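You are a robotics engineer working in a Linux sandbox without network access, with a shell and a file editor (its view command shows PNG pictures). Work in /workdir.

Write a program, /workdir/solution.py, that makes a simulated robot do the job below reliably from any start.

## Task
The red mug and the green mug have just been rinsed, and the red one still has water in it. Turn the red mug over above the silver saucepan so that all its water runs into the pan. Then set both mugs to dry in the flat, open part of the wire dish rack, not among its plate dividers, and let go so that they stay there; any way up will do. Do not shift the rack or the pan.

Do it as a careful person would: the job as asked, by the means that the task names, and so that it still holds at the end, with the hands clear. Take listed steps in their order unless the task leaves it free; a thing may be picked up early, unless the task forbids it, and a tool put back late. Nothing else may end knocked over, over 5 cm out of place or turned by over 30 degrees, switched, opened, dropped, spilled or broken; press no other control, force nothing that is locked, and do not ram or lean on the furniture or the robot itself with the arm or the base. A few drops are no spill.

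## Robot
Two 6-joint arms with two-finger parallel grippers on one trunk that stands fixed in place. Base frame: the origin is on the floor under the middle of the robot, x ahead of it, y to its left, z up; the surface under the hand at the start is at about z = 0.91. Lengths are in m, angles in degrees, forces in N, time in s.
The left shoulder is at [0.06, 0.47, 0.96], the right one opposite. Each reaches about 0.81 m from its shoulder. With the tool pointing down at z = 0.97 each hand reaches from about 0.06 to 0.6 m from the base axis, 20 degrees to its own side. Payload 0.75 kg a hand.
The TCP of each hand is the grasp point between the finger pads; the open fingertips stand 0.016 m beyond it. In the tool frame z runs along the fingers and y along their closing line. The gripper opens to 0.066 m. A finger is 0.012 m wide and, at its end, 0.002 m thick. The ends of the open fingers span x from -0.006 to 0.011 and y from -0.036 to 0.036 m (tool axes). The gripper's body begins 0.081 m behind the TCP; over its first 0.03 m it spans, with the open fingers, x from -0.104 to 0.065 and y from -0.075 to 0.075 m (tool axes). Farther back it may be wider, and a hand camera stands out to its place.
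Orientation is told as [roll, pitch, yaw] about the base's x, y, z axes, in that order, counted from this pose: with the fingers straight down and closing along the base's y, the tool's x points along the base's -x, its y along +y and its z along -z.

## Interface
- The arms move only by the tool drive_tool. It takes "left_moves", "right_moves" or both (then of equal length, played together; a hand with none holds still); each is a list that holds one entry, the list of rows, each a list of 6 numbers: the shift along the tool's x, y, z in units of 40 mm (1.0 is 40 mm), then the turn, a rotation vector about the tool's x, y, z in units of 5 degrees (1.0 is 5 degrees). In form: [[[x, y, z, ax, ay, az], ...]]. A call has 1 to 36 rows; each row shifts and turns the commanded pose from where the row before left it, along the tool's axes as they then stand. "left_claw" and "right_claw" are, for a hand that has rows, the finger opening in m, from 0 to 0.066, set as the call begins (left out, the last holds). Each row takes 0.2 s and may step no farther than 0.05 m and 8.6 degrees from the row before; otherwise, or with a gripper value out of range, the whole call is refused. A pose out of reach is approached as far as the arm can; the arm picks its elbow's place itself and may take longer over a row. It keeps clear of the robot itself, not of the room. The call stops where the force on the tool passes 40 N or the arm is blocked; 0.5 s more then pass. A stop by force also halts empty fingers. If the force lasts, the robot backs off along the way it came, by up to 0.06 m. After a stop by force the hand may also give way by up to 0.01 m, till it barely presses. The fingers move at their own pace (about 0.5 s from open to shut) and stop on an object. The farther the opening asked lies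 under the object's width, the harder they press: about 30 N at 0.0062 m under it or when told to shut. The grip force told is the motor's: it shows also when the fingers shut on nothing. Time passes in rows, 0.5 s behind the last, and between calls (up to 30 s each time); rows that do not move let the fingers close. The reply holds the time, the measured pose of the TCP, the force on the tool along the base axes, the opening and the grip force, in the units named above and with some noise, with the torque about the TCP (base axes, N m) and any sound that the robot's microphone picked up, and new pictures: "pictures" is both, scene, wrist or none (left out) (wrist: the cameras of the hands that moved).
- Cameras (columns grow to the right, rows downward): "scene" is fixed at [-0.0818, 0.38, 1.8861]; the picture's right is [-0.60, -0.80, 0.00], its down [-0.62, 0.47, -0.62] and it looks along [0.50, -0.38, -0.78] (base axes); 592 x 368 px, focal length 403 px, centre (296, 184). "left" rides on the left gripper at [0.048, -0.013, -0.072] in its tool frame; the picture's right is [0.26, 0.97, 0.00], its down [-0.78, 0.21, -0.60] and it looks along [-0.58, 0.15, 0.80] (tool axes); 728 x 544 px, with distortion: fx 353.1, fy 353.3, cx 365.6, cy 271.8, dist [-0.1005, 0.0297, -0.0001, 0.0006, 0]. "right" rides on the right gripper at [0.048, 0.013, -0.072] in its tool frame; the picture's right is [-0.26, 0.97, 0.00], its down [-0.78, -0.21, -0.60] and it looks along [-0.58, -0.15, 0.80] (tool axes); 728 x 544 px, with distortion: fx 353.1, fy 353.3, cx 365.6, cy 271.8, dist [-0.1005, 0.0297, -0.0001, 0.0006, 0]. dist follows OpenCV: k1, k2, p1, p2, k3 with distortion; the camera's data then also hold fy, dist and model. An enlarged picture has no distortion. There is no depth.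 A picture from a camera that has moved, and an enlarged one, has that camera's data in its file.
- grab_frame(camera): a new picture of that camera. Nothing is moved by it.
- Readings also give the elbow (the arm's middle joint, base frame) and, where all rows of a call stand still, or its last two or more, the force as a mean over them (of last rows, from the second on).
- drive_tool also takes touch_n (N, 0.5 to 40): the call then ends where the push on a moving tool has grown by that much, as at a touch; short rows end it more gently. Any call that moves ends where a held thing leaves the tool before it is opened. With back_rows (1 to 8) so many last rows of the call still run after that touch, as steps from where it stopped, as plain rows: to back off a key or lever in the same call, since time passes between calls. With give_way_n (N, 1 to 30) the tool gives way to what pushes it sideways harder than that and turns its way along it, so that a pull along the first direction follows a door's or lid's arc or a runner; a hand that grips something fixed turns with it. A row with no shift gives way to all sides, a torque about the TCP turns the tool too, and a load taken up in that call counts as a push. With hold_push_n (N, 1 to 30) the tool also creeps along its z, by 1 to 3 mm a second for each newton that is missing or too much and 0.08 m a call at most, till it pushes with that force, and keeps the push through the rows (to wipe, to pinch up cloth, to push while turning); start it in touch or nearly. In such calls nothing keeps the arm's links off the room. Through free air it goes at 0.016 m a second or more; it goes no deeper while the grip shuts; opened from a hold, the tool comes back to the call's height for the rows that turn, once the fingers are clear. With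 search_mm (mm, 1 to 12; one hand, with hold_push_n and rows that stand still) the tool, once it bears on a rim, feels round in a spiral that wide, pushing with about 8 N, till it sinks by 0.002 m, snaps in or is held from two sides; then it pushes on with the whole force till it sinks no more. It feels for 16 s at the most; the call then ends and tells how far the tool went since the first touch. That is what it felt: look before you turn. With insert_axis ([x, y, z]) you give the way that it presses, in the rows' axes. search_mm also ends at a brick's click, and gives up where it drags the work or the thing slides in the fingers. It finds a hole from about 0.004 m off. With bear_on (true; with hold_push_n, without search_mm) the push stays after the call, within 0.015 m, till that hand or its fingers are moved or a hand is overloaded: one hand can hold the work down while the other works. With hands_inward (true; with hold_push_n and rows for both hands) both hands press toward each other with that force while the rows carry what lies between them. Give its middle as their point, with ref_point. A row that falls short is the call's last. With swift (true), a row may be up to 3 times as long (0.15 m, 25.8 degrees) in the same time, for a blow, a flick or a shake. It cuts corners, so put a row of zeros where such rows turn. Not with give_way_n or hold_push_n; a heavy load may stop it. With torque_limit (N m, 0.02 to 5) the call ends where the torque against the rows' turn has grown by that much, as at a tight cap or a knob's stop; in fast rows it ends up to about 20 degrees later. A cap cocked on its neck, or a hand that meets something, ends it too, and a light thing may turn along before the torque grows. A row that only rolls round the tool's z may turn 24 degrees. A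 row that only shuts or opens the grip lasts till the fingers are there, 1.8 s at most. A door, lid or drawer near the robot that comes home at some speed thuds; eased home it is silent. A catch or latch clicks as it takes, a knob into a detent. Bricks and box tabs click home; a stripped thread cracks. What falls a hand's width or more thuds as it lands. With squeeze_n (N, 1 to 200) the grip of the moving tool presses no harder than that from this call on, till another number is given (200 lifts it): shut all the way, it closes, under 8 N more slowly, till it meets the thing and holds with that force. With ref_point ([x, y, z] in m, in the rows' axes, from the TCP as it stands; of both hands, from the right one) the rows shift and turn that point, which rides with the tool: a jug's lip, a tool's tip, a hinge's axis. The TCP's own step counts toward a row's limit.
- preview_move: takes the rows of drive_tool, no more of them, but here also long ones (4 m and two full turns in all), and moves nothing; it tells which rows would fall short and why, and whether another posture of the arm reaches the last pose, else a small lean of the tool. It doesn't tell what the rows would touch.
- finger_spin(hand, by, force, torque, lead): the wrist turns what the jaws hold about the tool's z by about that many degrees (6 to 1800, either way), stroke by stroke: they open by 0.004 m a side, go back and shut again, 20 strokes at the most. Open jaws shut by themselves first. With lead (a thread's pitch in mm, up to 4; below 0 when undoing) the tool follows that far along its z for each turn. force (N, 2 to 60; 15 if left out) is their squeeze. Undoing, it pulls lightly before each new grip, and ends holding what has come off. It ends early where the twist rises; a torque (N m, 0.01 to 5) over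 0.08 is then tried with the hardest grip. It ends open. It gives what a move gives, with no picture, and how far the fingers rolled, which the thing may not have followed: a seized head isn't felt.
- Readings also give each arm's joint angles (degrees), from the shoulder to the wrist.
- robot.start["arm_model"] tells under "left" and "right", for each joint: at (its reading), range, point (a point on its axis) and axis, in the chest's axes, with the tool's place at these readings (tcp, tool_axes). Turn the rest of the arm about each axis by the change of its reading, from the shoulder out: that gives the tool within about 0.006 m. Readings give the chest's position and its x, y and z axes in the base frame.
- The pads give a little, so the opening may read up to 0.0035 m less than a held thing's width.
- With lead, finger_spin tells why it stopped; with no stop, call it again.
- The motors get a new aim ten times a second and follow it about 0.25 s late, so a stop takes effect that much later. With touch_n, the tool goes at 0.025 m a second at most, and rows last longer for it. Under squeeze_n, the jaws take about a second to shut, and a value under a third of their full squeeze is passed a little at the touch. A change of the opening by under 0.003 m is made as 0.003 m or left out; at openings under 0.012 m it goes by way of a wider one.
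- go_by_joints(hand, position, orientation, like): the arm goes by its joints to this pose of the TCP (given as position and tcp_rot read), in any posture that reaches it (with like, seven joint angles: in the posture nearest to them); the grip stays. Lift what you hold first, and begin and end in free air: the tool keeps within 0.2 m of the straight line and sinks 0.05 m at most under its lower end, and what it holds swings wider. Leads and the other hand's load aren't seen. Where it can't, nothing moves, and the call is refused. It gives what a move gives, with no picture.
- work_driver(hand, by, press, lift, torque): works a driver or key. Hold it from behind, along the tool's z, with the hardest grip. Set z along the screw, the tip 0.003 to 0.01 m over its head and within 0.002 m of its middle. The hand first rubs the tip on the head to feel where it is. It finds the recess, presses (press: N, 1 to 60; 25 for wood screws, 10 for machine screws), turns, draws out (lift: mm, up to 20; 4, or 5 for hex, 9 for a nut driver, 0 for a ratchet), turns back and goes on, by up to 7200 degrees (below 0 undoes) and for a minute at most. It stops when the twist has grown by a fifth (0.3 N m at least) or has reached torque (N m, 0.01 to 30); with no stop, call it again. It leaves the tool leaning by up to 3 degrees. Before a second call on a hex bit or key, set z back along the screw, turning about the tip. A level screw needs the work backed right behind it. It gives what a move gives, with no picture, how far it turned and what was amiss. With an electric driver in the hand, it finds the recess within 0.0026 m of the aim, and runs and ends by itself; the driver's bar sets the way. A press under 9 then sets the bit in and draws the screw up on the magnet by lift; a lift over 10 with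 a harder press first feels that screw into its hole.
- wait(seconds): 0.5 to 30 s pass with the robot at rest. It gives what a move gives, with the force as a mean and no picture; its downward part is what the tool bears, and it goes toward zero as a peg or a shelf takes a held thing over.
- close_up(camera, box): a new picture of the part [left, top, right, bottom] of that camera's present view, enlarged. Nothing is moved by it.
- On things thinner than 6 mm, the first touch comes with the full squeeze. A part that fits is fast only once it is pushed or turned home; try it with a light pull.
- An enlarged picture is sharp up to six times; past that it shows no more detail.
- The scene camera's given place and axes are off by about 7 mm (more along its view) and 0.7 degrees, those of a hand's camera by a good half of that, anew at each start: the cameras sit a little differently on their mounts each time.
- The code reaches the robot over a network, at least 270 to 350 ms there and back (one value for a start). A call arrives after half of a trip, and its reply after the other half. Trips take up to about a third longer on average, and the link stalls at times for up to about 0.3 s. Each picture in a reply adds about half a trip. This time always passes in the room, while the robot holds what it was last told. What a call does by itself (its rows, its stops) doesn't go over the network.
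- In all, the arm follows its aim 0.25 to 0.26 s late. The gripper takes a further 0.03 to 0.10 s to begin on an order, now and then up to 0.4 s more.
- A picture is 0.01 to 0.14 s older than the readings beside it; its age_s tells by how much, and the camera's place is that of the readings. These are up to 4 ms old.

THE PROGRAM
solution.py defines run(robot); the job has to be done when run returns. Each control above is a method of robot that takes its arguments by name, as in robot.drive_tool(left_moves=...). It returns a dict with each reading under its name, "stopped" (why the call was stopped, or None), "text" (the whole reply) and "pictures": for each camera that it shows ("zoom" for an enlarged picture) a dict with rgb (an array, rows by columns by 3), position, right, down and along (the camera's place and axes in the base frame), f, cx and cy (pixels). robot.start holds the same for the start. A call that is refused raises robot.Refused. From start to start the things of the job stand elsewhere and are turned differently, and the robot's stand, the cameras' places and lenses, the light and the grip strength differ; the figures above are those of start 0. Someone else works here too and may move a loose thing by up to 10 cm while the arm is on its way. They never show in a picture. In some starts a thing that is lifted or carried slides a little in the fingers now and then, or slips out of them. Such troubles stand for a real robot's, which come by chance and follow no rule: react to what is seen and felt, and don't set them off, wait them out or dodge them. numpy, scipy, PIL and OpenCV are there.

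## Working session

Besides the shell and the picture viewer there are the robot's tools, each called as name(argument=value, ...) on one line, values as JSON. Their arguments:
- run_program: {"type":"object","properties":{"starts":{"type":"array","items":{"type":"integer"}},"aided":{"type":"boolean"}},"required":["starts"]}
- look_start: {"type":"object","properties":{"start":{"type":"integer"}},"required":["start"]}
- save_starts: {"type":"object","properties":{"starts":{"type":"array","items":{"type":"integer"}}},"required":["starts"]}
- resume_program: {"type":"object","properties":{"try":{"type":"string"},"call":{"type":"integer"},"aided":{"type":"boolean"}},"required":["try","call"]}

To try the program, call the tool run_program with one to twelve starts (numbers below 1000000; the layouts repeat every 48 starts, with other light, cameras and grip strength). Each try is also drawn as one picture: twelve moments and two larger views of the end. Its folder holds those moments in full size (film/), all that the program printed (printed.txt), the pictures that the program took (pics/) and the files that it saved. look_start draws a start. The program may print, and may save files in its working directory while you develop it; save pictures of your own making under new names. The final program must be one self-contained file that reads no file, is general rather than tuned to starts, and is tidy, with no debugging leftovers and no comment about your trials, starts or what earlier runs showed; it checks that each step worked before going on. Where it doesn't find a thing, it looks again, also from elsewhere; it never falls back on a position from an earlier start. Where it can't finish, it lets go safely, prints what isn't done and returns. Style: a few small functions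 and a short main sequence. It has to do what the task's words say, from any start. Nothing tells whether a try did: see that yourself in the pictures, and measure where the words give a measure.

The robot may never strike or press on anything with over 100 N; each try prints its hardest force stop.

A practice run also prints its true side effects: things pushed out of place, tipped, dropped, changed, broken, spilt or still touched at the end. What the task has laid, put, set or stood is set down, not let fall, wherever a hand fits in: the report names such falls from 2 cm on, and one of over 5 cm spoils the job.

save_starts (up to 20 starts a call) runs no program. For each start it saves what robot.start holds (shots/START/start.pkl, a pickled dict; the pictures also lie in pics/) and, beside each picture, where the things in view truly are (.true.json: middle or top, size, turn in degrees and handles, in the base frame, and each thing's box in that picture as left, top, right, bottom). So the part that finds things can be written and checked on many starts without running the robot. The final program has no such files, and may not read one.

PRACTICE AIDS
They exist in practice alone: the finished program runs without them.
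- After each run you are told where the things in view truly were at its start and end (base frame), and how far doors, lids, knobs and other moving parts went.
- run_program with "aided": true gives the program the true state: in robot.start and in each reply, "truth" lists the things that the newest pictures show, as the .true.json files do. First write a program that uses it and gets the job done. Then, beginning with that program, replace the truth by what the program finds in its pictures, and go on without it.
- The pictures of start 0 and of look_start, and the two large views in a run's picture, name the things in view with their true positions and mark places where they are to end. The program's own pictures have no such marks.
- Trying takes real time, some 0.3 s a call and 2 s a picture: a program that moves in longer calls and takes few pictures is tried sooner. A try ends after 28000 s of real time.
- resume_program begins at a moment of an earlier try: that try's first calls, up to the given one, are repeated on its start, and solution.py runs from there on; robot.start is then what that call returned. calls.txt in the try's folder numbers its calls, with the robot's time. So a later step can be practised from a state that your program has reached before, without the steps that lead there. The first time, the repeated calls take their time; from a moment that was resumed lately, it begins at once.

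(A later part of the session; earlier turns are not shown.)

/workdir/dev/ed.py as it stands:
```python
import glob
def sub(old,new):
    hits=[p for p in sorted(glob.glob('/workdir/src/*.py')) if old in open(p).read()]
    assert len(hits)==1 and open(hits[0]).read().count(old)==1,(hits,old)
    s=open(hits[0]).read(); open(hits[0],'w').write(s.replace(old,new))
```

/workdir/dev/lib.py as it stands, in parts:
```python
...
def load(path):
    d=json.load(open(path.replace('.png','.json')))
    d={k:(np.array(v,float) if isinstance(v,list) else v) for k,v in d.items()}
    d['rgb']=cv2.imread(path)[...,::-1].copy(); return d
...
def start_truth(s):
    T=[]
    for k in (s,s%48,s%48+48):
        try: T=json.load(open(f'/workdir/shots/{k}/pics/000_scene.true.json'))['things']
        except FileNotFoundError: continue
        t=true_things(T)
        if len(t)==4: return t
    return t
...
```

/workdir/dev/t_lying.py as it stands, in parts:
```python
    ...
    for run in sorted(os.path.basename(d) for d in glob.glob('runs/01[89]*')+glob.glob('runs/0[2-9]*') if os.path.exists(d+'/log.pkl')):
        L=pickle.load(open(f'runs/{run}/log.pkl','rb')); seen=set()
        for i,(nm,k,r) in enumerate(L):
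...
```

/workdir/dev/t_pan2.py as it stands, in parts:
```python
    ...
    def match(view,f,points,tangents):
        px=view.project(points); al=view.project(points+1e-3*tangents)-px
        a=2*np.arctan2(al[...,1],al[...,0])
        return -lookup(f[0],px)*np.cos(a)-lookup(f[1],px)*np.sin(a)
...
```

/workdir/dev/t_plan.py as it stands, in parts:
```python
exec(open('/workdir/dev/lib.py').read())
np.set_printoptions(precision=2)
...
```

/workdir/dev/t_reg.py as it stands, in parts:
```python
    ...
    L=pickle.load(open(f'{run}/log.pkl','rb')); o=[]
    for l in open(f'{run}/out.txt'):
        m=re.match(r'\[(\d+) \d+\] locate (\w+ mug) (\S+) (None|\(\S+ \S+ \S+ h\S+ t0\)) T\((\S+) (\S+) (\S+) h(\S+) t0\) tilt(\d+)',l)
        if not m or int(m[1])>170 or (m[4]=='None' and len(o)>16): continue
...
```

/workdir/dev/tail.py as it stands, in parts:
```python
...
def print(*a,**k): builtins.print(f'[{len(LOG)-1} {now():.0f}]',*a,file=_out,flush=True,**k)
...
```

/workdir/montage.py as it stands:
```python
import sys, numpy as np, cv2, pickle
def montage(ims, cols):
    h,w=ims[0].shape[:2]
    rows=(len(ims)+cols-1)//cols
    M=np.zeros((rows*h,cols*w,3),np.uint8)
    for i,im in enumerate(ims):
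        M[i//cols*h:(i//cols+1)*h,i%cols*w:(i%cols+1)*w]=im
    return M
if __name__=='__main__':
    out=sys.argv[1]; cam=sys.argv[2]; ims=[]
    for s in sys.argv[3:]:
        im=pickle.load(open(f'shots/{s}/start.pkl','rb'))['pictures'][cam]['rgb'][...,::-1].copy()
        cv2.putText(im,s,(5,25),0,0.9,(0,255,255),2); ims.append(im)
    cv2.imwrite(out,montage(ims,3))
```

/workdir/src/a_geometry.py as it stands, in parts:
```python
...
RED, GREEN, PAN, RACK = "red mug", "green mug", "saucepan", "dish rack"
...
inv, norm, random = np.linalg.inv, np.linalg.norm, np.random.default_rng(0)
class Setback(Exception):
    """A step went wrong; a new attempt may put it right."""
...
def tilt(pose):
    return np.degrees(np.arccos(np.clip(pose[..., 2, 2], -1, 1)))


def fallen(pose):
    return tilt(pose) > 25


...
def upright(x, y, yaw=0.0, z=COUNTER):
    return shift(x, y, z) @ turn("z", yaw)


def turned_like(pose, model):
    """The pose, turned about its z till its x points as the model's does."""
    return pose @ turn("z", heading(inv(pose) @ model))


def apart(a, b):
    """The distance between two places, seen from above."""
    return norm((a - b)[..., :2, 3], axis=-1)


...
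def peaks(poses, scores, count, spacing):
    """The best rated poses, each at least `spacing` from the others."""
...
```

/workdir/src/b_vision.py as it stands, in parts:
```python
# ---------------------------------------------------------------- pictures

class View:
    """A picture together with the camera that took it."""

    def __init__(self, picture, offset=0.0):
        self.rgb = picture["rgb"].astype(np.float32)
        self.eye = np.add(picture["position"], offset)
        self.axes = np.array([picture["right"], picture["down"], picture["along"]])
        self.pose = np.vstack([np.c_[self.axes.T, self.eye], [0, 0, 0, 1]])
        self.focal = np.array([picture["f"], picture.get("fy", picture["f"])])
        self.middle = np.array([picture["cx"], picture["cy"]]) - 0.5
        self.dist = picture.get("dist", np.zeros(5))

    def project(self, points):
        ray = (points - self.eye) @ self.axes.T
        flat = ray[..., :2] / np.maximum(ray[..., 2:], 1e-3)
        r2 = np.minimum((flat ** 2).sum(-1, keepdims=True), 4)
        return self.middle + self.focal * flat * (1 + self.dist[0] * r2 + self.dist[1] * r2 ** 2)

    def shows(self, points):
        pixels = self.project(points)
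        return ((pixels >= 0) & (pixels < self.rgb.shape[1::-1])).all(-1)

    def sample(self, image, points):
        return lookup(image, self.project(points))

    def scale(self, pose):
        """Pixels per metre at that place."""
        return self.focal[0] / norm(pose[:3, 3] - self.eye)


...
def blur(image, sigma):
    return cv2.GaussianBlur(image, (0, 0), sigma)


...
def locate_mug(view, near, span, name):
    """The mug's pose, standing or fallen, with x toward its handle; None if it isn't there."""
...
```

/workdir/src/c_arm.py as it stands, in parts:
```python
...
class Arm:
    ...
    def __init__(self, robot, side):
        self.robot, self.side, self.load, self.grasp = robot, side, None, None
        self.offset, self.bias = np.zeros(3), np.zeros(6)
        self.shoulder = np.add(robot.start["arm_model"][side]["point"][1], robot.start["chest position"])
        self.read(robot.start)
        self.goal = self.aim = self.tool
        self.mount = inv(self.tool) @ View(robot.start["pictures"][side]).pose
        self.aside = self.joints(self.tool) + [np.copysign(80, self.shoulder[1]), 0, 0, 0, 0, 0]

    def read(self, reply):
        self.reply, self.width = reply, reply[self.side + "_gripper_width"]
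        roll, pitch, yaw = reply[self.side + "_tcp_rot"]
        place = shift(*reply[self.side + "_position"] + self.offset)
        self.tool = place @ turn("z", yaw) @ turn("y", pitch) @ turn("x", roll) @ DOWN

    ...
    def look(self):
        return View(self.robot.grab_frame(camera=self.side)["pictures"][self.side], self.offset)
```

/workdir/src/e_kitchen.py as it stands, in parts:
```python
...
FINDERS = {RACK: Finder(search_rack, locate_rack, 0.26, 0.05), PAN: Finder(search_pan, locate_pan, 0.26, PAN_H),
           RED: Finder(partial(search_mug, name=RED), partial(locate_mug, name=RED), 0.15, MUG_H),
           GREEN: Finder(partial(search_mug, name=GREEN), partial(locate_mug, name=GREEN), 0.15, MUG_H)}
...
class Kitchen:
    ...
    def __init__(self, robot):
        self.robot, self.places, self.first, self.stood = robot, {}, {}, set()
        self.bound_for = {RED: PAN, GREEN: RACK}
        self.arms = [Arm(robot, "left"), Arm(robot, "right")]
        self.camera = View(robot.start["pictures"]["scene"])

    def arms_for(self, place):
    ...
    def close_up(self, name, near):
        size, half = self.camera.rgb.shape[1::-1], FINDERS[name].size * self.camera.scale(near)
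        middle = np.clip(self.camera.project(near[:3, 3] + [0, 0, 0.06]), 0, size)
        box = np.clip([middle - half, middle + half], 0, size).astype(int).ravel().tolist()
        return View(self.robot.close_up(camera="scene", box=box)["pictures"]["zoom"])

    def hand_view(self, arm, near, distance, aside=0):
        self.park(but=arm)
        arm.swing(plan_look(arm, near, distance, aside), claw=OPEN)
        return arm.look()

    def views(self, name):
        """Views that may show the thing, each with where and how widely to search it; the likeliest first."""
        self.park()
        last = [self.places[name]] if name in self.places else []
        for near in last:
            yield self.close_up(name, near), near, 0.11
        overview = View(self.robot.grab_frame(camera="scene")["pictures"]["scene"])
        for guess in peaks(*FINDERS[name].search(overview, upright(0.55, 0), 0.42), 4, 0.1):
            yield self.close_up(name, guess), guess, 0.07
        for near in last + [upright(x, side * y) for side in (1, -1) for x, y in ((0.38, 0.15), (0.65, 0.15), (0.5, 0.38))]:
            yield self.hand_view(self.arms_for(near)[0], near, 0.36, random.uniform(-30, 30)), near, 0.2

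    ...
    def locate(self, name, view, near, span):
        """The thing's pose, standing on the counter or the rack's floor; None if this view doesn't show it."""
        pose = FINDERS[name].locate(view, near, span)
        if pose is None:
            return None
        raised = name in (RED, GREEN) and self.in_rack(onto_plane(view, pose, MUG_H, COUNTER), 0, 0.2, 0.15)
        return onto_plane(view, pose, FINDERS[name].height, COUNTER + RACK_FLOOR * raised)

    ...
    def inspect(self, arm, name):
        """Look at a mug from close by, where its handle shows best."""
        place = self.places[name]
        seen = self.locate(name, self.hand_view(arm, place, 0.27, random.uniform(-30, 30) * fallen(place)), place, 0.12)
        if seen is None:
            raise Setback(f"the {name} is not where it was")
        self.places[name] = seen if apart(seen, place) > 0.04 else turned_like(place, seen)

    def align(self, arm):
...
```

save_starts(starts=[2040,2041,2042,2043,2044,2045,2046,2047,2048,2049,2050,2051,2052,2053,2054,2055,2056,2057,2058,2059])

```text
shots/2040: start.pkl, pics/000_scene.true.json, pics/000_right.true.json, pics/000_left.true.json
shots/2041: start.pkl, pics/000_scene.true.json, pics/000_right.true.json, pics/000_left.true.json
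shots/2042: start.pkl, pics/000_scene.true.json, pics/000_right.true.json, pics/000_left.true.json
shots/2043: start.pkl, pics/000_scene.true.json, pics/000_right.true.json, pics/000_left.true.json
shots/2044: start.pkl, pics/000_scene.true.json, pics/000_right.true.json, pics/000_left.true.json
shots/2045: start.pkl, pics/000_scene.true.json, pics/000_right.true.json, pics/000_left.true.json
shots/2046: start.pkl, pics/000_scene.true.json, pics/000_right.true.json, pics/000_left.true.json
shots/2047: start.pkl, pics/000_scene.true.json, pics/000_right.true.json, pics/000_left.true.json
shots/2048: start.pkl, pics/000_scene.true.json, pics/000_right.true.json, pics/000_left.true.json
shots/2049: start.pkl, pics/000_scene.true.json, pics/000_right.true.json, pics/000_left.true.json
shots/2050: start.pkl, pics/000_scene.true.json, pics/000_right.true.json, pics/000_left.true.json
shots/2051: start.pkl, pics/000_scene.true.json, pics/000_right.true.json, pics/000_left.true.json
shots/2052: start.pkl, pics/000_scene.true.json, pics/000_right.true.json, pics/000_left.true.json
shots/2053: start.pkl, pics/000_scene.true.json, pics/000_right.true.json, pics/000_left.true.json
shots/2054: start.pkl, pics/000_scene.true.json, pics/000_right.true.json, pics/000_left.true.json
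shots/2055: start.pkl, pics/000_scene.true.json, pics/000_right.true.json, pics/000_left.true.json
shots/2056: start.pkl, pics/000_scene.true.json, pics/000_right.true.json, pics/000_left.true.json
shots/2057: start.pkl, pics/000_scene.true.json, pics/000_right.true.json, pics/000_left.true.json
shots/2058: start.pkl, pics/000_scene.true.json, pics/000_right.true.json, pics/000_left.true.json
shots/2059: start.pkl, pics/000_scene.true.json, pics/000_right.true.json, pics/000_left.true.json
```

save_starts(starts=[2060,2061,2062,2063,2064,2065,2066,2067,2068,2069,2070,2071,2072,2073,2074,2075,2076,2077,2078,2079])

```text
shots/2060: start.pkl, pics/000_scene.true.json, pics/000_right.true.json, pics/000_left.true.json
shots/2061: start.pkl, pics/000_scene.true.json, pics/000_right.true.json, pics/000_left.true.json
shots/2062: start.pkl, pics/000_scene.true.json, pics/000_right.true.json, pics/000_left.true.json
shots/2063: start.pkl, pics/000_scene.true.json, pics/000_right.true.json, pics/000_left.true.json
shots/2064: start.pkl, pics/000_scene.true.json, pics/000_right.true.json, pics/000_left.true.json
shots/2065: start.pkl, pics/000_scene.true.json, pics/000_right.true.json, pics/000_left.true.json
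shots/2066: start.pkl, pics/000_scene.true.json, pics/000_right.true.json, pics/000_left.true.json
shots/2067: start.pkl, pics/000_scene.true.json, pics/000_right.true.json, pics/000_left.true.json
shots/2068: start.pkl, pics/000_scene.true.json, pics/000_right.true.json, pics/000_left.true.json
shots/2069: start.pkl, pics/000_scene.true.json, pics/000_right.true.json, pics/000_left.true.json
shots/2070: start.pkl, pics/000_scene.true.json, pics/000_right.true.json, pics/000_left.true.json
shots/2071: start.pkl, pics/000_scene.true.json, pics/000_right.true.json, pics/000_left.true.json
shots/2072: start.pkl, pics/000_scene.true.json, pics/000_right.true.json, pics/000_left.true.json
shots/2073: start.pkl, pics/000_scene.true.json, pics/000_right.true.json, pics/000_left.true.json
shots/2074: start.pkl, pics/000_scene.true.json, pics/000_right.true.json, pics/000_left.true.json
shots/2075: start.pkl, pics/000_scene.true.json, pics/000_right.true.json, pics/000_left.true.json
shots/2076: start.pkl, pics/000_scene.true.json, pics/000_right.true.json, pics/000_left.true.json
shots/2077: start.pkl, pics/000_scene.true.json, pics/000_right.true.json, pics/000_left.true.json
shots/2078: start.pkl, pics/000_scene.true.json, pics/000_right.true.json, pics/000_left.true.json
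shots/2079: start.pkl, pics/000_scene.true.json, pics/000_right.true.json, pics/000_left.true.json
```

save_starts(starts=[2080,2081,2082,2083,2084,2085,2086,2087,2088,2089,2090,2091,2092,2093,2094,2095,2096,2097,2098,2099])

```text
shots/2080: start.pkl, pics/000_scene.true.json, pics/000_right.true.json, pics/000_left.true.json
shots/2081: start.pkl, pics/000_scene.true.json, pics/000_right.true.json, pics/000_left.true.json
shots/2082: start.pkl, pics/000_scene.true.json, pics/000_right.true.json, pics/000_left.true.json
shots/2083: start.pkl, pics/000_scene.true.json, pics/000_right.true.json, pics/000_left.true.json
shots/2084: start.pkl, pics/000_scene.true.json, pics/000_right.true.json, pics/000_left.true.json
shots/2085: start.pkl, pics/000_scene.true.json, pics/000_right.true.json, pics/000_left.true.json
shots/2086: start.pkl, pics/000_scene.true.json, pics/000_right.true.json, pics/000_left.true.json
shots/2087: start.pkl, pics/000_scene.true.json, pics/000_right.true.json, pics/000_left.true.json
shots/2088: start.pkl, pics/000_scene.true.json, pics/000_right.true.json, pics/000_left.true.json
shots/2089: start.pkl, pics/000_scene.true.json, pics/000_right.true.json, pics/000_left.true.json
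shots/2090: start.pkl, pics/000_scene.true.json, pics/000_right.true.json, pics/000_left.true.json
shots/2091: start.pkl, pics/000_scene.true.json, pics/000_right.true.json, pics/000_left.true.json
shots/2092: start.pkl, pics/000_scene.true.json, pics/000_right.true.json, pics/000_left.true.json
shots/2093: start.pkl, pics/000_scene.true.json, pics/000_right.true.json, pics/000_left.true.json
shots/2094: start.pkl, pics/000_scene.true.json, pics/000_right.true.json, pics/000_left.true.json
shots/2095: start.pkl, pics/000_scene.true.json, pics/000_right.true.json, pics/000_left.true.json
shots/2096: start.pkl, pics/000_scene.true.json, pics/000_right.true.json, pics/000_left.true.json
shots/2097: start.pkl, pics/000_scene.true.json, pics/000_right.true.json, pics/000_left.true.json
shots/2098: start.pkl, pics/000_scene.true.json, pics/000_right.true.json, pics/000_left.true.json
shots/2099: start.pkl, pics/000_scene.true.json, pics/000_right.true.json, pics/000_left.true.json
```

```bash
cd /workdir; cat > dev/l_cast.py <<'EOF'
exec(open('/workdir/dev/lib.py').read())
rows=[]
for f in sorted(glob.glob('shots/*/pics/000_scene.png')):
    s=int(f.split('/')[1])
    for j,c in enumerate(('scene','left','right')):
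        im=cv2.imread(f.replace('scene',c))[...,::-1].astype(np.float32); m=im.reshape(-1,3).mean(0); g=im.mean(2)
        noise=np.median(np.abs(g-blur(g,1.0))); a,b=np.abs(g-blur(g,1)),np.abs(blur(g,1)-blur(g,2.5)); sharp=np.percentile(a,99)/np.percentile(b,99)
        rows.append([s,j,m[0]/m[1],m[2]/m[1],m.mean(),(im.max(2)>250).mean(),noise,sharp])
R=np.array(rows)
for j in range(3):
    Q=R[R[:,1]==j]; print(j,len(Q)); print(np.percentile(Q[:,2:],[0,2,10,50,90,98,100],axis=0).round(2))
    for col,nm in ((2,'r'),(3,'b'),(4,'bright'),(5,'sat'),(6,'noise'),(7,'sharp')):
        k=np.argsort(Q[:,col]); print(nm,*[f'{int(Q[i,0])}:{Q[i,col]:.2f}' for i in list(k[:4])+list(k[-4:])])
EOF
python3 dev/l_cast.py
```

```text
0 200
[[  1.01   0.75  75.35   0.     0.89   0.91]
 [  1.04   0.76  82.99   0.     0.94   0.93]
 [  1.06   0.79  91.19   0.     1.1    1.  ]
 [  1.12   0.82 103.22   0.     1.84   1.31]
 [  1.16   0.87 120.16   0.01   2.6    1.8 ]
 [  1.2    0.9  128.97   0.04   3.03   1.92]
 [  1.27   0.91 141.16   0.12   3.51   1.99]]
r 83:1.01 2003:1.03 81:1.04 14:1.04 60:1.20 26:1.22 61:1.23 2011:1.27
b 2011:0.75 2088:0.76 2013:0.76 80:0.76 2057:0.91 0:0.91 66:0.91 2085:0.91
bright 4:75.35 32:76.30 2067:80.00 51:82.13 98:133.09 2031:134.75 2029:137.82 17:141.16
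sat 0:0.00 2000:0.00 2015:0.00 2020:0.00 44:0.05 78:0.07 2058:0.07 2031:0.12
noise 2065:0.89 2018:0.90 2075:0.93 30:0.94 50:3.11 7:3.20 2027:3.36 44:3.51
sharp 2019:0.91 2067:0.92 2051:0.92 2016:0.93 2012:1.93 2011:1.94 44:1.95 2002:1.99
1 200
[[  0.95   0.7   50.32   0.     0.6    0.47]
 [  1.04   0.72  59.06   0.     0.73   0.5 ]
 [  1.07   0.74  63.46   0.     0.82   0.54]
 [  1.13   0.8   79.64   0.     1.17   0.73]
 [  1.19   0.84  93.94   0.     1.71   0.97]
 [  1.24   0.86 105.39   0.05   1.85   1.04]
 [  1.31   0.92 110.85   0.17   2.     1.08]]
r 67:0.95 2034:1.01 30:1.02 34:1.04 2097:1.24 2074:1.25 70:1.28 2092:1.31
b 2092:0.70 2062:0.71 80:0.72 70:0.72 66:0.87 25:0.88 30:0.88 67:0.92
bright 2062:50.32 2:56.70 54:58.10 1:58.75 2046:106.13 31:107.73 4:108.31 19:110.85
sat 0:0.00 1:0.00 14:0.00 2000:0.00 2029:0.05 2046:0.12 49:0.14 19:0.17
noise 26:0.60 2003:0.67 2041:0.69 2081:0.73 44:1.86 63:1.88 96:1.99 52:2.00
sharp 26:0.47 69:0.47 10:0.48 2003:0.49 49:1.05 2083:1.05 2060:1.06 2086:1.08
2 200
[[  0.95   0.73  71.5    0.     0.61   0.45]
 [  1.03   0.76  75.17   0.     0.67   0.48]
 [  1.07   0.79  81.27   0.     0.74   0.51]
 [  1.12   0.83  94.39   0.     1.11   0.7 ]
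 [  1.17   0.87 108.7    0.     1.49   0.91]
 [  1.21   0.89 116.77   0.03   1.67   1.02]
 [  1.34   0.92 148.65   0.32   1.73   1.06]]
r 34:0.95 67:1.01 2085:1.02 2002:1.03 2019:1.22 8:1.22 2096:1.24 96:1.34
b 96:0.73 2096:0.74 2055:0.75 2019:0.76 25:0.89 34:0.91 67:0.91 66:0.92
bright 22:71.50 54:72.03 77:73.38 2033:75.15 2050:118.38 48:121.10 81:124.82 13:148.65
sat 11:0.00 12:0.00 2000:0.00 19:0.00 2:0.03 16:0.03 81:0.04 13:0.32
noise 2082:0.61 18:0.63 52:0.64 2092:0.67 2013:1.69 2042:1.71 42:1.73 2047:1.73
sharp 18:0.45 48:0.45 2014:0.47 3:0.47 95:1.02 2000:1.02 40:1.03 2089:1.06
```

```bash
cd /workdir; cut -c1-230 runs/031_start1210/out.txt | grep -v -E "locate (dish|sauce)" | sed -n 6,140p
```

```text
[24 92] locate red mug 0.12 (0.495 0.033 0.910 h16 t0) T(0.512 0.027 0.909 h12 t0) tilt0 m=(65, 168)
[24 92] plan [1.2 2.5 1.5 3.7 2.4 0.8 2.7 4.3 7.5] [-11.6   -0.71  35.     0.02  11.9  108.15  10.3  149.99  51.87   0.14] 1.56
[24 92] == pick_up right
[26 101]   confirm [-9.9  5.5  1.4] (0.494 0.028 0.912 h19 t3) m=(85, 155)
[28 104]   confirm [ 3.8 -2.6 -1.3] (0.497 0.026 0.910 h16 t4) m=(68, 142)
[30 106]   confirm [ 2.9 -2.8 -1.5] (0.500 0.023 0.909 h16 t4) m=(55, 140)
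[37 120]   grasp slid 22.1 tip(lean 35 t 7.7 r -36.0 z 74.0) tip(lean 24 t 11.8 r -32.9 z 63.3) w 0.007 (0.492 0.008 1.078 h28 t23) T(0.490 -0.003 1.075 h25 t0) tilt15 m=(54, 150)
[37 120] plan [-0.5  1.9  1.5  3.3] [107.97  43.75 150.    59.89   0.15] 1.46
[37 120] plan [2.9 2.8 1.7 2.7] [  0.51  -0.08 -26.82   0.     0.    18.01] 0.32
[43 128] locate green mug 0.11 (0.541 0.164 0.910 h1 t0) T(0.545 0.175 0.909 h4 t0) tilt0 m=(97, 176)
[44 128]   grasp slid 4.8 tip(lean 24 t 11.8 r -32.9 z 63.3) tip(lean 27 t 12.9 r -31.9 z 62.4) w 0.007 (0.504 -0.090 1.077 h6 t15) T(0.506 -0.094 1.081 h1 t0) tilt12 m=(62, 145)
[44 128] == put_down right
[54 150]   lowered [ 0.2 -0.6 -2.8] [1.2 0.3 6.4] [8.4, 8.3, 15.4] (0.509 -0.085 0.907 h6 t1)
[59 166] locate red mug 0.11 (0.514 -0.087 0.910 h-40 t0) T(0.520 -0.078 0.909 h-1 t0) tilt0 m=(83, 175)
[59 166] Setback: pouring needs another grasp
[60 166] locate red mug 0.11 (0.514 -0.087 0.910 h-40 t0) T(0.520 -0.078 0.909 h-1 t0) tilt0 m=(96, 175)
[63 180] locate red mug 0.12 (0.502 -0.068 0.910 h4 t0) T(0.520 -0.078 0.909 h-1 t0) tilt0 m=(80, 182)
[63 180] plan [1.1 2.4 1.6 3.7 2.1 2.1 2.7 1.8 2.1] [-12.16  -0.85  33.77   0.02  10.47 116.05   6.65 146.64  50.03   0.14] 1.59
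[63 180] == pick_up right
[67 191]   confirm [-10.4   5.5   1.5] (0.502 -0.078 0.912 h2 t3) m=(63, 137)
[70 196]   confirm [ 4.  -3.  -1.7] (0.505 -0.079 0.910 h4 t4) m=(76, 143)
[72 197]   confirm [ 3.3 -3.4 -0.7] (0.508 -0.081 0.909 h4 t4) m=(58, 142)
[76 207]   grasp slid 17.3 tip(lean 34 t 7.4 r -36.0 z 73.5) tip(lean 25 t 10.0 r -31.9 z 65.3) w 0.005 (0.500 -0.094 1.045 h13 t18) T(0.500 -0.100 1.041 h3 t0) tilt10 m=(66, 155)
[76 207] plan [-0.1  2.   1.4  3.7] [108.96  38.38 144.47  58.81   0.15] 1.43
[82 216] locate green mug 0.11 (0.541 0.164 0.910 h1 t0) T(0.545 0.175 0.909 h4 t0) tilt0 m=(97, 176)
[83 216]   grasp slid 11.4 tip(lean 25 t 10.0 r -31.9 z 65.3) tip(lean 29 t 10.7 r -32.3 z 72.6) w 0.005 (0.567 -0.270 1.058 h-25 t4) T(0.578 -0.268 1.059 h-39 t0) tilt6 m=(61, 146)
[83 216] == pour right
[90 246]   grasp slid 5.8 tip(lean 29 t 10.7 r -32.3 z 72.6) tip(lean 28 t 11.0 r -32.9 z 71.4) w 0.0048 (0.703 -0.186 1.289 h68 t140) T[0.673, -0.126, 1.266] yaw81.0 tilt145 mine [ 0.68  -0.163  1.25 ] axis 169 m=(76, 157)
[93 257] plan [ 0.4  0.1 -2.5  2.9] [ 0.14 -0.01  8.97  0.   12.   23.48] 1.97
[93 257] plan [4.9 5.4 1.2 2.7] [ 0.51  0.03 -8.29  0.   10.5  26.57] 0.67
[98 264] locate green mug 0.11 (0.542 0.164 0.910 h1 t0) T(0.545 0.175 0.909 h4 t0) tilt0 m=(98, 176)
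[99 264]   grasp slid 4.0 tip(lean 28 t 11.0 r -32.9 z 71.4) tip(lean 28 t 10.9 r -33.0 z 68.4) w 0.0048 (0.511 0.034 1.080 h22 t27) T(0.503 0.027 1.084 h10 t0) tilt25 m=(73, 155)
[99 264] == put_down right
[108 285]   lowered [ 2.6 -2.7 -3.4] [ 3.9 -1.1  4.5] [11.9, 10.3, 15.5] (0.512 0.034 0.914 h25 t12)
[113 303] locate red mug 0.11 (0.512 0.025 0.910 h4 t0) T(0.516 0.034 0.909 h9 t0) tilt0 m=(108, 174)
[114 303] locate green mug 0.11 (0.541 0.164 0.910 h1 t0) T(0.545 0.175 0.909 h4 t0) tilt0 m=(97, 176)
[117 316] locate green mug 0.12 (0.541 0.161 0.910 h1 t0) T(0.545 0.175 0.909 h4 t0) tilt0 m=(118, 179)
[117 316] plan [1.2 0.9 0.9 2.7 1.5 2.6 2.7 4.4 3.1] [-0.13  0.56 35.    0.   12.73 -0.1  -0.01 10.9   0.01  5.6  17.83] 1.05
[117 316] == pick_up left
[120 326]   confirm [-2.2  1.5 -1.9] (0.542 0.165 0.908 h1 t2) m=(77, 150)
[123 331]   confirm [-0.5 -0.7 -1.3] (0.543 0.165 0.907 h1 t2) m=(78, 145)
[125 333]   confirm [-0.2 -0.6 -0.6] (0.543 0.164 0.906 h1 t3) m=(66, 143)
[132 346]   grasp slid 17.7 tip(lean 35 t 7.7 r 36.0 z 74.0) tip(lean 25 t 10.8 r 34.5 z 65.7) w 0.0053 (0.549 0.159 1.056 h-8 t23) T(0.534 0.180 1.054 h-5 t0) tilt14 m=(60, 161)
[132 346] plan [0.7 0.7 0.4 2.7] [-0.11 -0.   14.41  0.   11.93 26.05] 0.91
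[139 355] locate red mug 0.11 (0.512 0.024 0.910 h6 t0) T(0.516 0.034 0.909 h9 t0) tilt0 m=(106, 175)
[140 355]   grasp slid 9.0 tip(lean 25 t 10.8 r 34.5 z 65.7) tip(lean 30 t 12.2 r 35.6 z 68.3) w 0.0053 (0.726 0.293 1.059 h24 t20) T(0.716 0.312 1.061 h28 t0) tilt18 m=(64, 141)
[140 355] == put_down left
[148 374]   lowered [-0.2  0.9 -1.6] [3.3 2.3 3.3] [21.6, -4.1, 13.0] (0.731 0.297 0.941 h24 t13)
[153 390] locate green mug 0.11 (0.725 0.311 0.934 h58 t0) T(0.730 0.326 0.933 h60 t0) tilt0 m=(102, 189)
[154 390] locate red mug 0.11 (0.512 0.024 0.910 h6 t0) T(0.516 0.034 0.909 h9 t0) tilt0 m=(103, 175)
[157 404] locate red mug 0.12 (0.512 0.021 0.910 h6 t0) T(0.516 0.034 0.909 h9 t0) tilt0 m=(109, 179)
[157 404] plan [1.  0.5 0.8 2.7 1.8 1.8 2.8 4.5 6.8] [21.84  0.96 35.    0.03  8.7   0.01 -0.01 13.07  0.   12.   28.3 ] 1.68
[157 404] == pick_up left
[160 414]   confirm [-2.5 -2.6 -1.9] (0.512 0.022 0.908 h7 t2) m=(78, 140)
[163 418]   confirm [-0.2 -0.5 -1.3] (0.513 0.022 0.907 h6 t2) m=(85, 144)
[165 420]   confirm [-0.1 -1.1 -0.7] (0.514 0.021 0.906 h6 t3) m=(71, 141)
[172 434]   grasp slid 17.6 tip(lean 35 t 7.7 r 36.0 z 74.0) tip(lean 25 t 9.9 r 34.9 z 66.5) w 0.005 (0.503 0.035 1.047 h-2 t18) T(0.492 0.055 1.048 h4 t0) tilt11 m=(49, 147)
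[172 434] plan [ 0.3  0.4 -0.7  2.4] [ 0.   -0.01 20.54  0.   12.   25.6 ] 1.24
[172 434] plan [4.8 6.5 1.8 2.7] [ 0.52  0.08 26.47  0.    0.   17.76] 0.28
[178 442] locate green mug 0.11 (0.726 0.313 0.934 h62 t0) T(0.730 0.326 0.933 h60 t0) tilt0 m=(98, 190)
[179 442]   grasp slid 6.7 tip(lean 25 t 9.9 r 34.9 z 66.5) tip(lean 28 t 12.1 r 35.1 z 68.1) w 0.005 (0.517 0.081 1.078 h5 t16) T(0.514 0.104 1.079 h14 t0) tilt14 m=(58, 143)
[179 442] == put_down left
[187 462]   lowered [ 0.6 -1.1  1.5] [ 1.2 -0.4  5. ] [9.4, -11.3, 13.6] (0.525 0.080 0.912 h7 t1)
[192 478] locate red mug 0.11 (0.521 0.081 0.910 h13 t0) T(0.525 0.091 0.909 h17 t0) tilt0 m=(91, 174)
[194 478] locate red mug 0.11 (0.521 0.081 0.910 h13 t0) T(0.525 0.091 0.909 h17 t0) tilt0 m=(92, 174)
[194 478] Setback: a mug is not yet in the flat part of the rack
[195 478] locate red mug 0.11 (0.521 0.081 0.910 h13 t0) T(0.525 0.091 0.909 h17 t0) tilt0 m=(93, 174)
[198 497] locate red mug 0.12 (0.521 0.078 0.910 h13 t0) T(0.525 0.091 0.909 h17 t0) tilt0 m=(112, 179)
[198 497] plan [1.1 0.6 0.6 2.7 1.8 1.9 2.7 4.5 5.8] [24.35  0.16 35.    0.    9.52  0.01 -0.01 11.82  0.   11.64 26.11] 1.62
[198 497] == pick_up left
[203 511]   confirm [-3.7 -1.9 -1.7] (0.520 0.079 0.908 h13 t2) m=(75, 135)
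[206 515]   confirm [-0.5 -0.9 -1.6] (0.521 0.080 0.907 h13 t2) m=(88, 143)
[208 517]   confirm [ 0.  -0.6 -0.4] (0.521 0.080 0.906 h13 t3) m=(74, 143)
[215 531]   grasp slid 12.7 tip(lean 35 t 7.7 r 36.0 z 74.0) tip(lean 32 t 12.3 r 36.7 z 69.8) w 0.006 (0.514 0.076 1.060 h2 t13) T(0.512 0.097 1.065 h6 t0) tilt13 m=(60, 141)
[215 531] plan [0.3 0.4 0.2 2.7] [ 0.   -0.02 15.75  0.   12.   26.16] 1.25
[220 538] locate green mug 0.11 (0.725 0.312 0.934 h60 t0) T(0.730 0.326 0.933 h60 t0) tilt0 m=(72, 189)
[221 538]   grasp slid 2.5 tip(lean 32 t 12.3 r 36.7 z 69.8) tip(lean 31 t 12.0 r 35.8 z 70.5) w 0.006 (0.719 0.187 1.080 h15 t27) T(0.703 0.210 1.082 h20 t0) tilt25 m=(55, 125)
[221 538] == put_down left
[229 557]   lowered [ 5.  -1.1 -5.1] [2.9 2.2 5.5] [16.9, -7.2, 14.4] (0.727 0.185 0.938 h14 t14)
[234 573] locate red mug 0.11 (0.716 0.190 0.934 h20 t0) T(0.720 0.204 0.933 h19 t0) tilt0 m=(103, 186)
[235 573] locate green mug 0.11 (0.725 0.312 0.934 h58 t0) T(0.730 0.326 0.933 h60 t0) tilt0 m=(85, 188)
[237 573] locate red mug 0.11 (0.716 0.190 0.934 h20 t0) T(0.720 0.204 0.933 h19 t0) tilt0 m=(102, 186)
[238 573] locate green mug 0.11 (0.725 0.312 0.934 h58 t0) T(0.730 0.326 0.933 h60 t0) tilt0 m=(84, 188)
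[238 573] END cpu 122
```

```bash
cd /workdir; cut -c1-200 runs/031_start1207/out.txt | grep -v -E "locate (dish|sauce)" | sed -n 5,30p; cat runs/031_start1207/printed.txt | head; ls runs/031_start1207
```

```text
[17 59] align right [-17.  -5. -10.] m=(746, 904) rack=0.55
[20 75] locate red mug 0.11 (0.358 -0.004 0.910 h-112 t0) T(0.373 0.001 0.909 h-113 t0) tilt0 m=(123, 177)
[23 88] locate red mug 0.12 (0.357 0.001 0.910 h-114 t0) T(0.373 0.001 0.909 h-113 t0) tilt0 m=(69, 162)
[23 88] plan [1.6 2.6 1.6 2.9 2.3 1.6 2.7 3.4 7.2] [ 10.75  -0.66  30.62   0.    10.26  73.79  26.93 113.71  48.18   0.01] 0.97
[23 88] == pick_up right
[25 96]   confirm [0.9 6.1 0.4] (0.361 0.005 0.910 h-113 t2) m=(83, 169)
[27 99]   confirm [-0.8 -0.6 -1.4] (0.361 0.004 0.909 h-114 t2) m=(72, 148)
[29 101]   confirm [-1.  -0.6 -2.1] (0.359 0.005 0.907 h-114 t2) m=(68, 146)
[32 109] STOP stopped in row 12 (right hand): the held thing left the tool; the commanded pose is now the measured one []
[32 109] Setback: the mug is not in the fingers
[35 121] locate red mug 0.11 (0.389 -0.004 0.910 h-116 t0) T(0.404 0.001 0.909 h-117 t0) tilt0 m=(121, 176)
[38 134] locate red mug 0.12 (0.389 0.002 0.910 h-118 t0) T(0.404 0.001 0.909 h-117 t0) tilt0 m=(75, 156)
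[38 134] plan [1.5 2.6 1.6 2.9 2.4 1.5 2.7 2.6 5.8] [  8.04  -0.74  27.73   0.    13.97  77.27  23.17 120.52  48.84   0.02] 1.01
[38 134] == pick_up right
[41 143]   confirm [ 0.8  5.2 -0.2] (0.391 0.003 0.910 h-118 t1) m=(83, 165)
[43 146]   confirm [-0.6 -0.3 -1.5] (0.391 0.003 0.908 h-118 t2) m=(75, 148)
[45 148]   confirm [-1.2 -0.4 -1.7] (0.390 0.004 0.907 h-118 t2) m=(61, 147)
[52 161]   grasp slid 20.2 tip(lean 28 t 6.1 r -36.0 z 71.1) tip(lean 21 t 4.7 r -31.8 z 56.4) w 0.0062 (0.391 0.002 1.088 h-116 t22) T(0.398 -0.013 1.077 h-116 t0) tilt16 m=(63, 155)
[52 161] plan [1.5 2.6 1.6 2.9] [ 80.09  23.08 128.19  45.04   0.03] 0.97
[57 170] locate green mug 0.11 (0.429 0.126 0.910 h82 t0) T(0.444 0.127 0.909 h83 t0) tilt0 m=(109, 177)
[58 170]   grasp slid 6.1 tip(lean 21 t 4.7 r -31.8 z 56.4) tip(lean 24 t 6.0 r -31.3 z 59.2) w 0.0062 (0.498 -0.278 1.063 h163 t3) T(0.516 -0.272 1.069 h161 t0) tilt6 m=(80, 161)
[58 170] == pour right
[65 199]   grasp slid 5.4 tip(lean 24 t 6.0 r -31.3 z 59.2) tip(lean 22 t 4.0 r -31.8 z 58.7) w 0.006 (0.538 -0.239 1.281 h-175 t142) T[0.517, -0.224, 1.264] yaw-177.0 tilt145 mine [ 0.502 -0.218  1.2
[68 209] plan [ 0.3  0.  -1.1  2.9] [ 0.13 -0.01 11.38  0.01 12.   24.83] 1.96
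[68 209] plan [3.1 3.8 1.5 2.7] [  0.4    0.01 -23.19   0.     0.    17.89] 0.29
[74 218] locate green mug 0.11 (0.429 0.126 0.910 h81 t0) T(0.444 0.127 0.909 h83 t0) tilt0 m=(118, 178)
calls.txt
film
film.png
log.pkl
out.txt
pics
printed.txt
solution.py
```

```bash
cd /workdir; cat > /tmp/p.py <<'EOF'
exec(open('dev/ed.py').read())
sub('''class View:
    """A picture together with the camera that took it."""

    def __init__(self, picture, offset=0.0):
        self.rgb = picture["rgb"].astype(np.float32)
''','''def white_balance(picture):
    """Gains for red, green and blue that bring a camera's colour cast back to the kitchen's slightly warm tone."""
    mean = picture["rgb"].mean((0, 1))
    return np.clip(mean, *mean[1] * np.array([[1.08, 1, 0.78], [1.16, 1, 0.86]])) / mean


class View:
    """A picture together with the camera that took it."""

    def __init__(self, picture, gains=1.0, offset=0.0):
        self.rgb = (picture["rgb"] * gains).astype(np.float32)
''')
sub('''        self.mount = inv(self.tool) @ View(robot.start["pictures"][side]).pose
''','''        self.mount = inv(self.tool) @ View(robot.start["pictures"][side]).pose
        self.gains = white_balance(robot.start["pictures"][side])
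''')
sub('''["pictures"][self.side], self.offset)''','''["pictures"][self.side], self.gains, self.offset)''')
sub('''        self.camera = View(robot.start["pictures"]["scene"])
''','''        self.camera, self.gains = View(robot.start["pictures"]["scene"]), white_balance(robot.start["pictures"]["scene"])
''')
sub('''["pictures"]["zoom"])''','''["pictures"]["zoom"], self.gains)''')
sub('''View(self.robot.grab_frame(camera="scene")["pictures"]["scene"])''','''View(self.robot.grab_frame(camera="scene")["pictures"]["scene"], self.gains)''')
sub('''        seen = self.locate(name, self.hand_view(arm, place, 0.27, random.uniform(-30, 30) * fallen(place)), place, 0.12)
        if seen is None:
            raise Setback(f"the {name} is not where it was")
        self.places[name] = seen if apart(seen, place) > 0.04 else turned_like(place, seen)
''','''        for aside in (fallen(place) * random.uniform(-30, 30), random.uniform(-40, 40)):
            seen = self.locate(name, self.hand_view(arm, place, 0.27, aside), place, 0.12)
            if seen is not None:
                self.places[name] = seen if apart(seen, place) > 0.04 else turned_like(place, seen)
                return
        raise Setback(f"the {name} is not where it was")
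''')
EOF
python3 /tmp/p.py; cat > dev/t_wb.py <<'EOF'
exec(open('/workdir/dev/lib.py').read())
import re
_fm=fit_mug; S=[]
def fit_mug(*a,**k):
    r=_fm(*a,**k); S.append(r[1]); return r
for run in sys.argv[1:]:
    L=pickle.load(open(f'{run}/log.pkl','rb')); o=[]; G={c:white_balance(p) for c,p in L[0][2]['pictures'].items()}; G['zoom']=G['scene']; seen=set()
    for l in open(f'{run}/out.txt'):
        m=re.match(r'\[(\d+) \d+\] locate (\w+ mug) (\S+) (None|\(\S+ \S+ \S+ h\S+ t0\)) T\((\S+) (\S+) (\S+) h(\S+) t0\) tilt(\d+)',l)
        if not m: continue
        c,p=list(L[int(m[1])][2]['pictures'].items())[0]
        if (c,m[2]) in seen: continue
        seen.add((c,m[2])); near=upright(float(m[5])+0.01,float(m[6])-0.01,float(m[8])+90,float(m[7])); sh=[]
        mean=L[0][2]['pictures'][c.replace('zoom','scene')]['rgb'].mean((0,1)); full=mean[1]*np.array([1.12,1,.82])/mean
        for g in (1.0,G[c],full):
            S.clear(); locate_mug(View(p,g),near,float(m[3]),m[2]); sh.append('%.2f'%S[0])
        o.append(f'{c[0]}{m[2][0]} '+'/'.join(sh))
    print(run[5:],*[f'{c[0]}{G[c].round(2)[::2]}' for c in ('scene','left','right')],'|',' | '.join(o),flush=True)
EOF
timeout 550 python3 dev/t_wb.py runs/031_start120[0-5] & timeout 550 python3 dev/t_wb.py runs/031_start120[6-9] runs/031_start121? runs/025_start1114; wait
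```

```text
031_start1206 s[1. 1.] l[0.99 1.01] r[1. 1.] | zr 0.59/0.59/0.57 | zg 0.50/0.50/0.54 | rr 0.58/0.58/0.59 | lg 0.67/0.70/0.84 | lr 0.60/0.59/0.56
031_start1200 s[1.   0.94] l[0.99 1.  ] r[1. 1.] | zr 0.65/0.65/0.70 | zg 0.72/0.72/0.62 | rr 0.48/0.48/0.48 | lg 0.45/0.49/0.61 | lr 0.66/0.64/0.58
031_start1207 s[0.99 1.  ] l[1. 1.] r[1. 1.] | zr 0.72/0.70/0.59 | zg 0.00/0.00/0.00 | rr 0.44/0.44/0.44 | lg 0.59/0.59/0.64 | lr 0.47/0.47/0.46
031_start1201 s[1.08 0.98] l[1. 1.] r[0.94 1.05] | zr 0.53/0.55/0.55 | zg 0.77/0.76/0.71 | rr 0.70/0.58/0.51 | lg 0.65/0.65/0.65 | lr 0.41/0.41/0.41
031_start1208 s[1. 1.] l[1.89 0.74] r[1. 1.] | zr 0.52/0.52/0.53 | zg 0.91/0.91/0.74 | rr 0.50/0.50/0.48 | lg 0.24/0.73/0.58 | lr 0.08/0.53/0.55
031_start1202 s[1. 1.] l[1. 1.] r[1. 1.] | zr 0.59/0.59/0.58 | zg 0.00/0.00/0.00 | rr 0.46/0.47/0.44 | lg 0.77/0.77/0.77 | lr 0.51/0.51/0.51
031_start1209 s[1. 1.] l[1.04 1.  ] r[1. 1.] | zr 0.55/0.55/0.53 | zg 0.49/0.49/0.55 | rr 0.43/0.43/0.49 | lg 0.78/0.78/0.71 | lr 0.48/0.52/0.55
031_start1203 s[1. 1.] l[1. 1.] r[1. 1.] | zr 0.62/0.62/0.63 | zg 0.69/0.69/0.75 | rr 0.58/0.58/0.57 | lg 0.53/0.53/0.54
031_start1210 s[1. 1.] l[0.93 1.  ] r[1. 1.] | zr 0.62/0.62/0.63 | zg 0.53/0.53/0.52 | rr 0.39/0.39/0.41 | lg 0.69/0.81/0.82 | lr 0.62/0.51/0.52
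031_start1204 s[1. 1.] l[0.97 1.03] r[1. 1.] | zr 0.76/0.76/0.74 | zg 0.68/0.68/0.83 | rr 0.60/0.60/0.58 | lg 0.39/0.54/0.69 | lr 0.61/0.54/0.49
031_start1211 s[1. 1.] l[1. 1.] r[1. 1.] | zr 0.63/0.63/0.63 | zg 0.00/0.00/0.00 | rr 0.52/0.52/0.58 | lg 0.75/0.75/0.65 | lr 0.56/0.56/0.57
031_start1205 s[1. 1.] l[0.98 1.  ] r[1. 1.] | zr 0.52/0.52/0.55 | zg 0.50/0.50/0.48 | rr 0.60/0.60/0.64 | lg 0.49/0.54/0.61 | lr 0.60/0.57/0.48
025_start1114 s[1. 1.] l[0.94 1.05] r[1. 1.] | zr 0.62/0.62/0.62 | zg 0.50/0.50/0.51 | rr 0.46/0.46/0.46 | lg 0.66/0.82/0.90 | lr 0.57/0.57/0.56
```

```bash
cd /workdir; cat > dev/t_wb2.py <<'EOF'
exec(open('/workdir/dev/lib.py').read())
from collections import Counter
C=Counter()
for s in range(int(sys.argv[1]),2100,2):
    p=pickle.load(open(f'shots/{s}/start.pkl','rb'))['pictures']['scene']; T=start_truth(s); mean=p['rgb'].mean((0,1))
    for mode,g in (('none',1.0),('zone',white_balance(p)),('full',mean[1]*np.array([1.12,1,.82])/mean)):
        v=View(p,g)
        for name in (RED,GREEN,PAN):
            P=peaks(*FINDERS[name].search(v,upright(0.55,0),0.42),4,0.1); k=[i for i,q in enumerate(P) if apart(q,T[name])<0.06]
            C[name,mode,k[0] if k else -1]+=1
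print(sorted(C.items()))
EOF
timeout 570 python3 dev/t_wb2.py 2000 & timeout 570 python3 dev/t_wb2.py 2001; wait
```

```text
[(('green mug', 'full', 0), 41), (('green mug', 'full', 1), 9), (('green mug', 'none', 0), 41), (('green mug', 'none', 1), 9), (('green mug', 'zone', 0), 41), (('green mug', 'zone', 1), 9), (('red mug', 'full', 0), 50), (('red mug', 'none', 0), 50), (('red mug', 'zone', 0), 50), (('saucepan', 'full', 0), 50), (('saucepan', 'none', 0), 50), (('saucepan', 'zone', 0), 50)]
[(('green mug', 'full', 0), 41), (('green mug', 'full', 1), 9), (('green mug', 'none', 0), 40), (('green mug', 'none', 1), 10), (('green mug', 'zone', 0), 41), (('green mug', 'zone', 1), 9), (('red mug', 'full', 0), 50), (('red mug', 'none', 0), 50), (('red mug', 'zone', 0), 50), (('saucepan', 'full', 0), 50), (('saucepan', 'none', 0), 50), (('saucepan', 'zone', 0), 50)]
```

```bash
cd /workdir; cat > /tmp/p.py <<'EOF'
exec(open('dev/ed.py').read())
sub('''    return np.clip(mean, *mean[1] * np.array([[1.08, 1, 0.78], [1.16, 1, 0.86]])) / mean
''','''    return np.array([1.12, 1, 0.82]) * mean[1] / mean
''')
sub("Gains for red, green and blue that bring a camera's colour cast back to the kitchen's slightly warm tone.","Gains for red, green and blue that give every camera the same, slightly warm, colour cast.")
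EOF
python3 /tmp/p.py; cat src/*.py dev/tail.py > solution.py; python3 -c "import ast;ast.parse(open('solution.py').read())"
```

```text
(no output)
```

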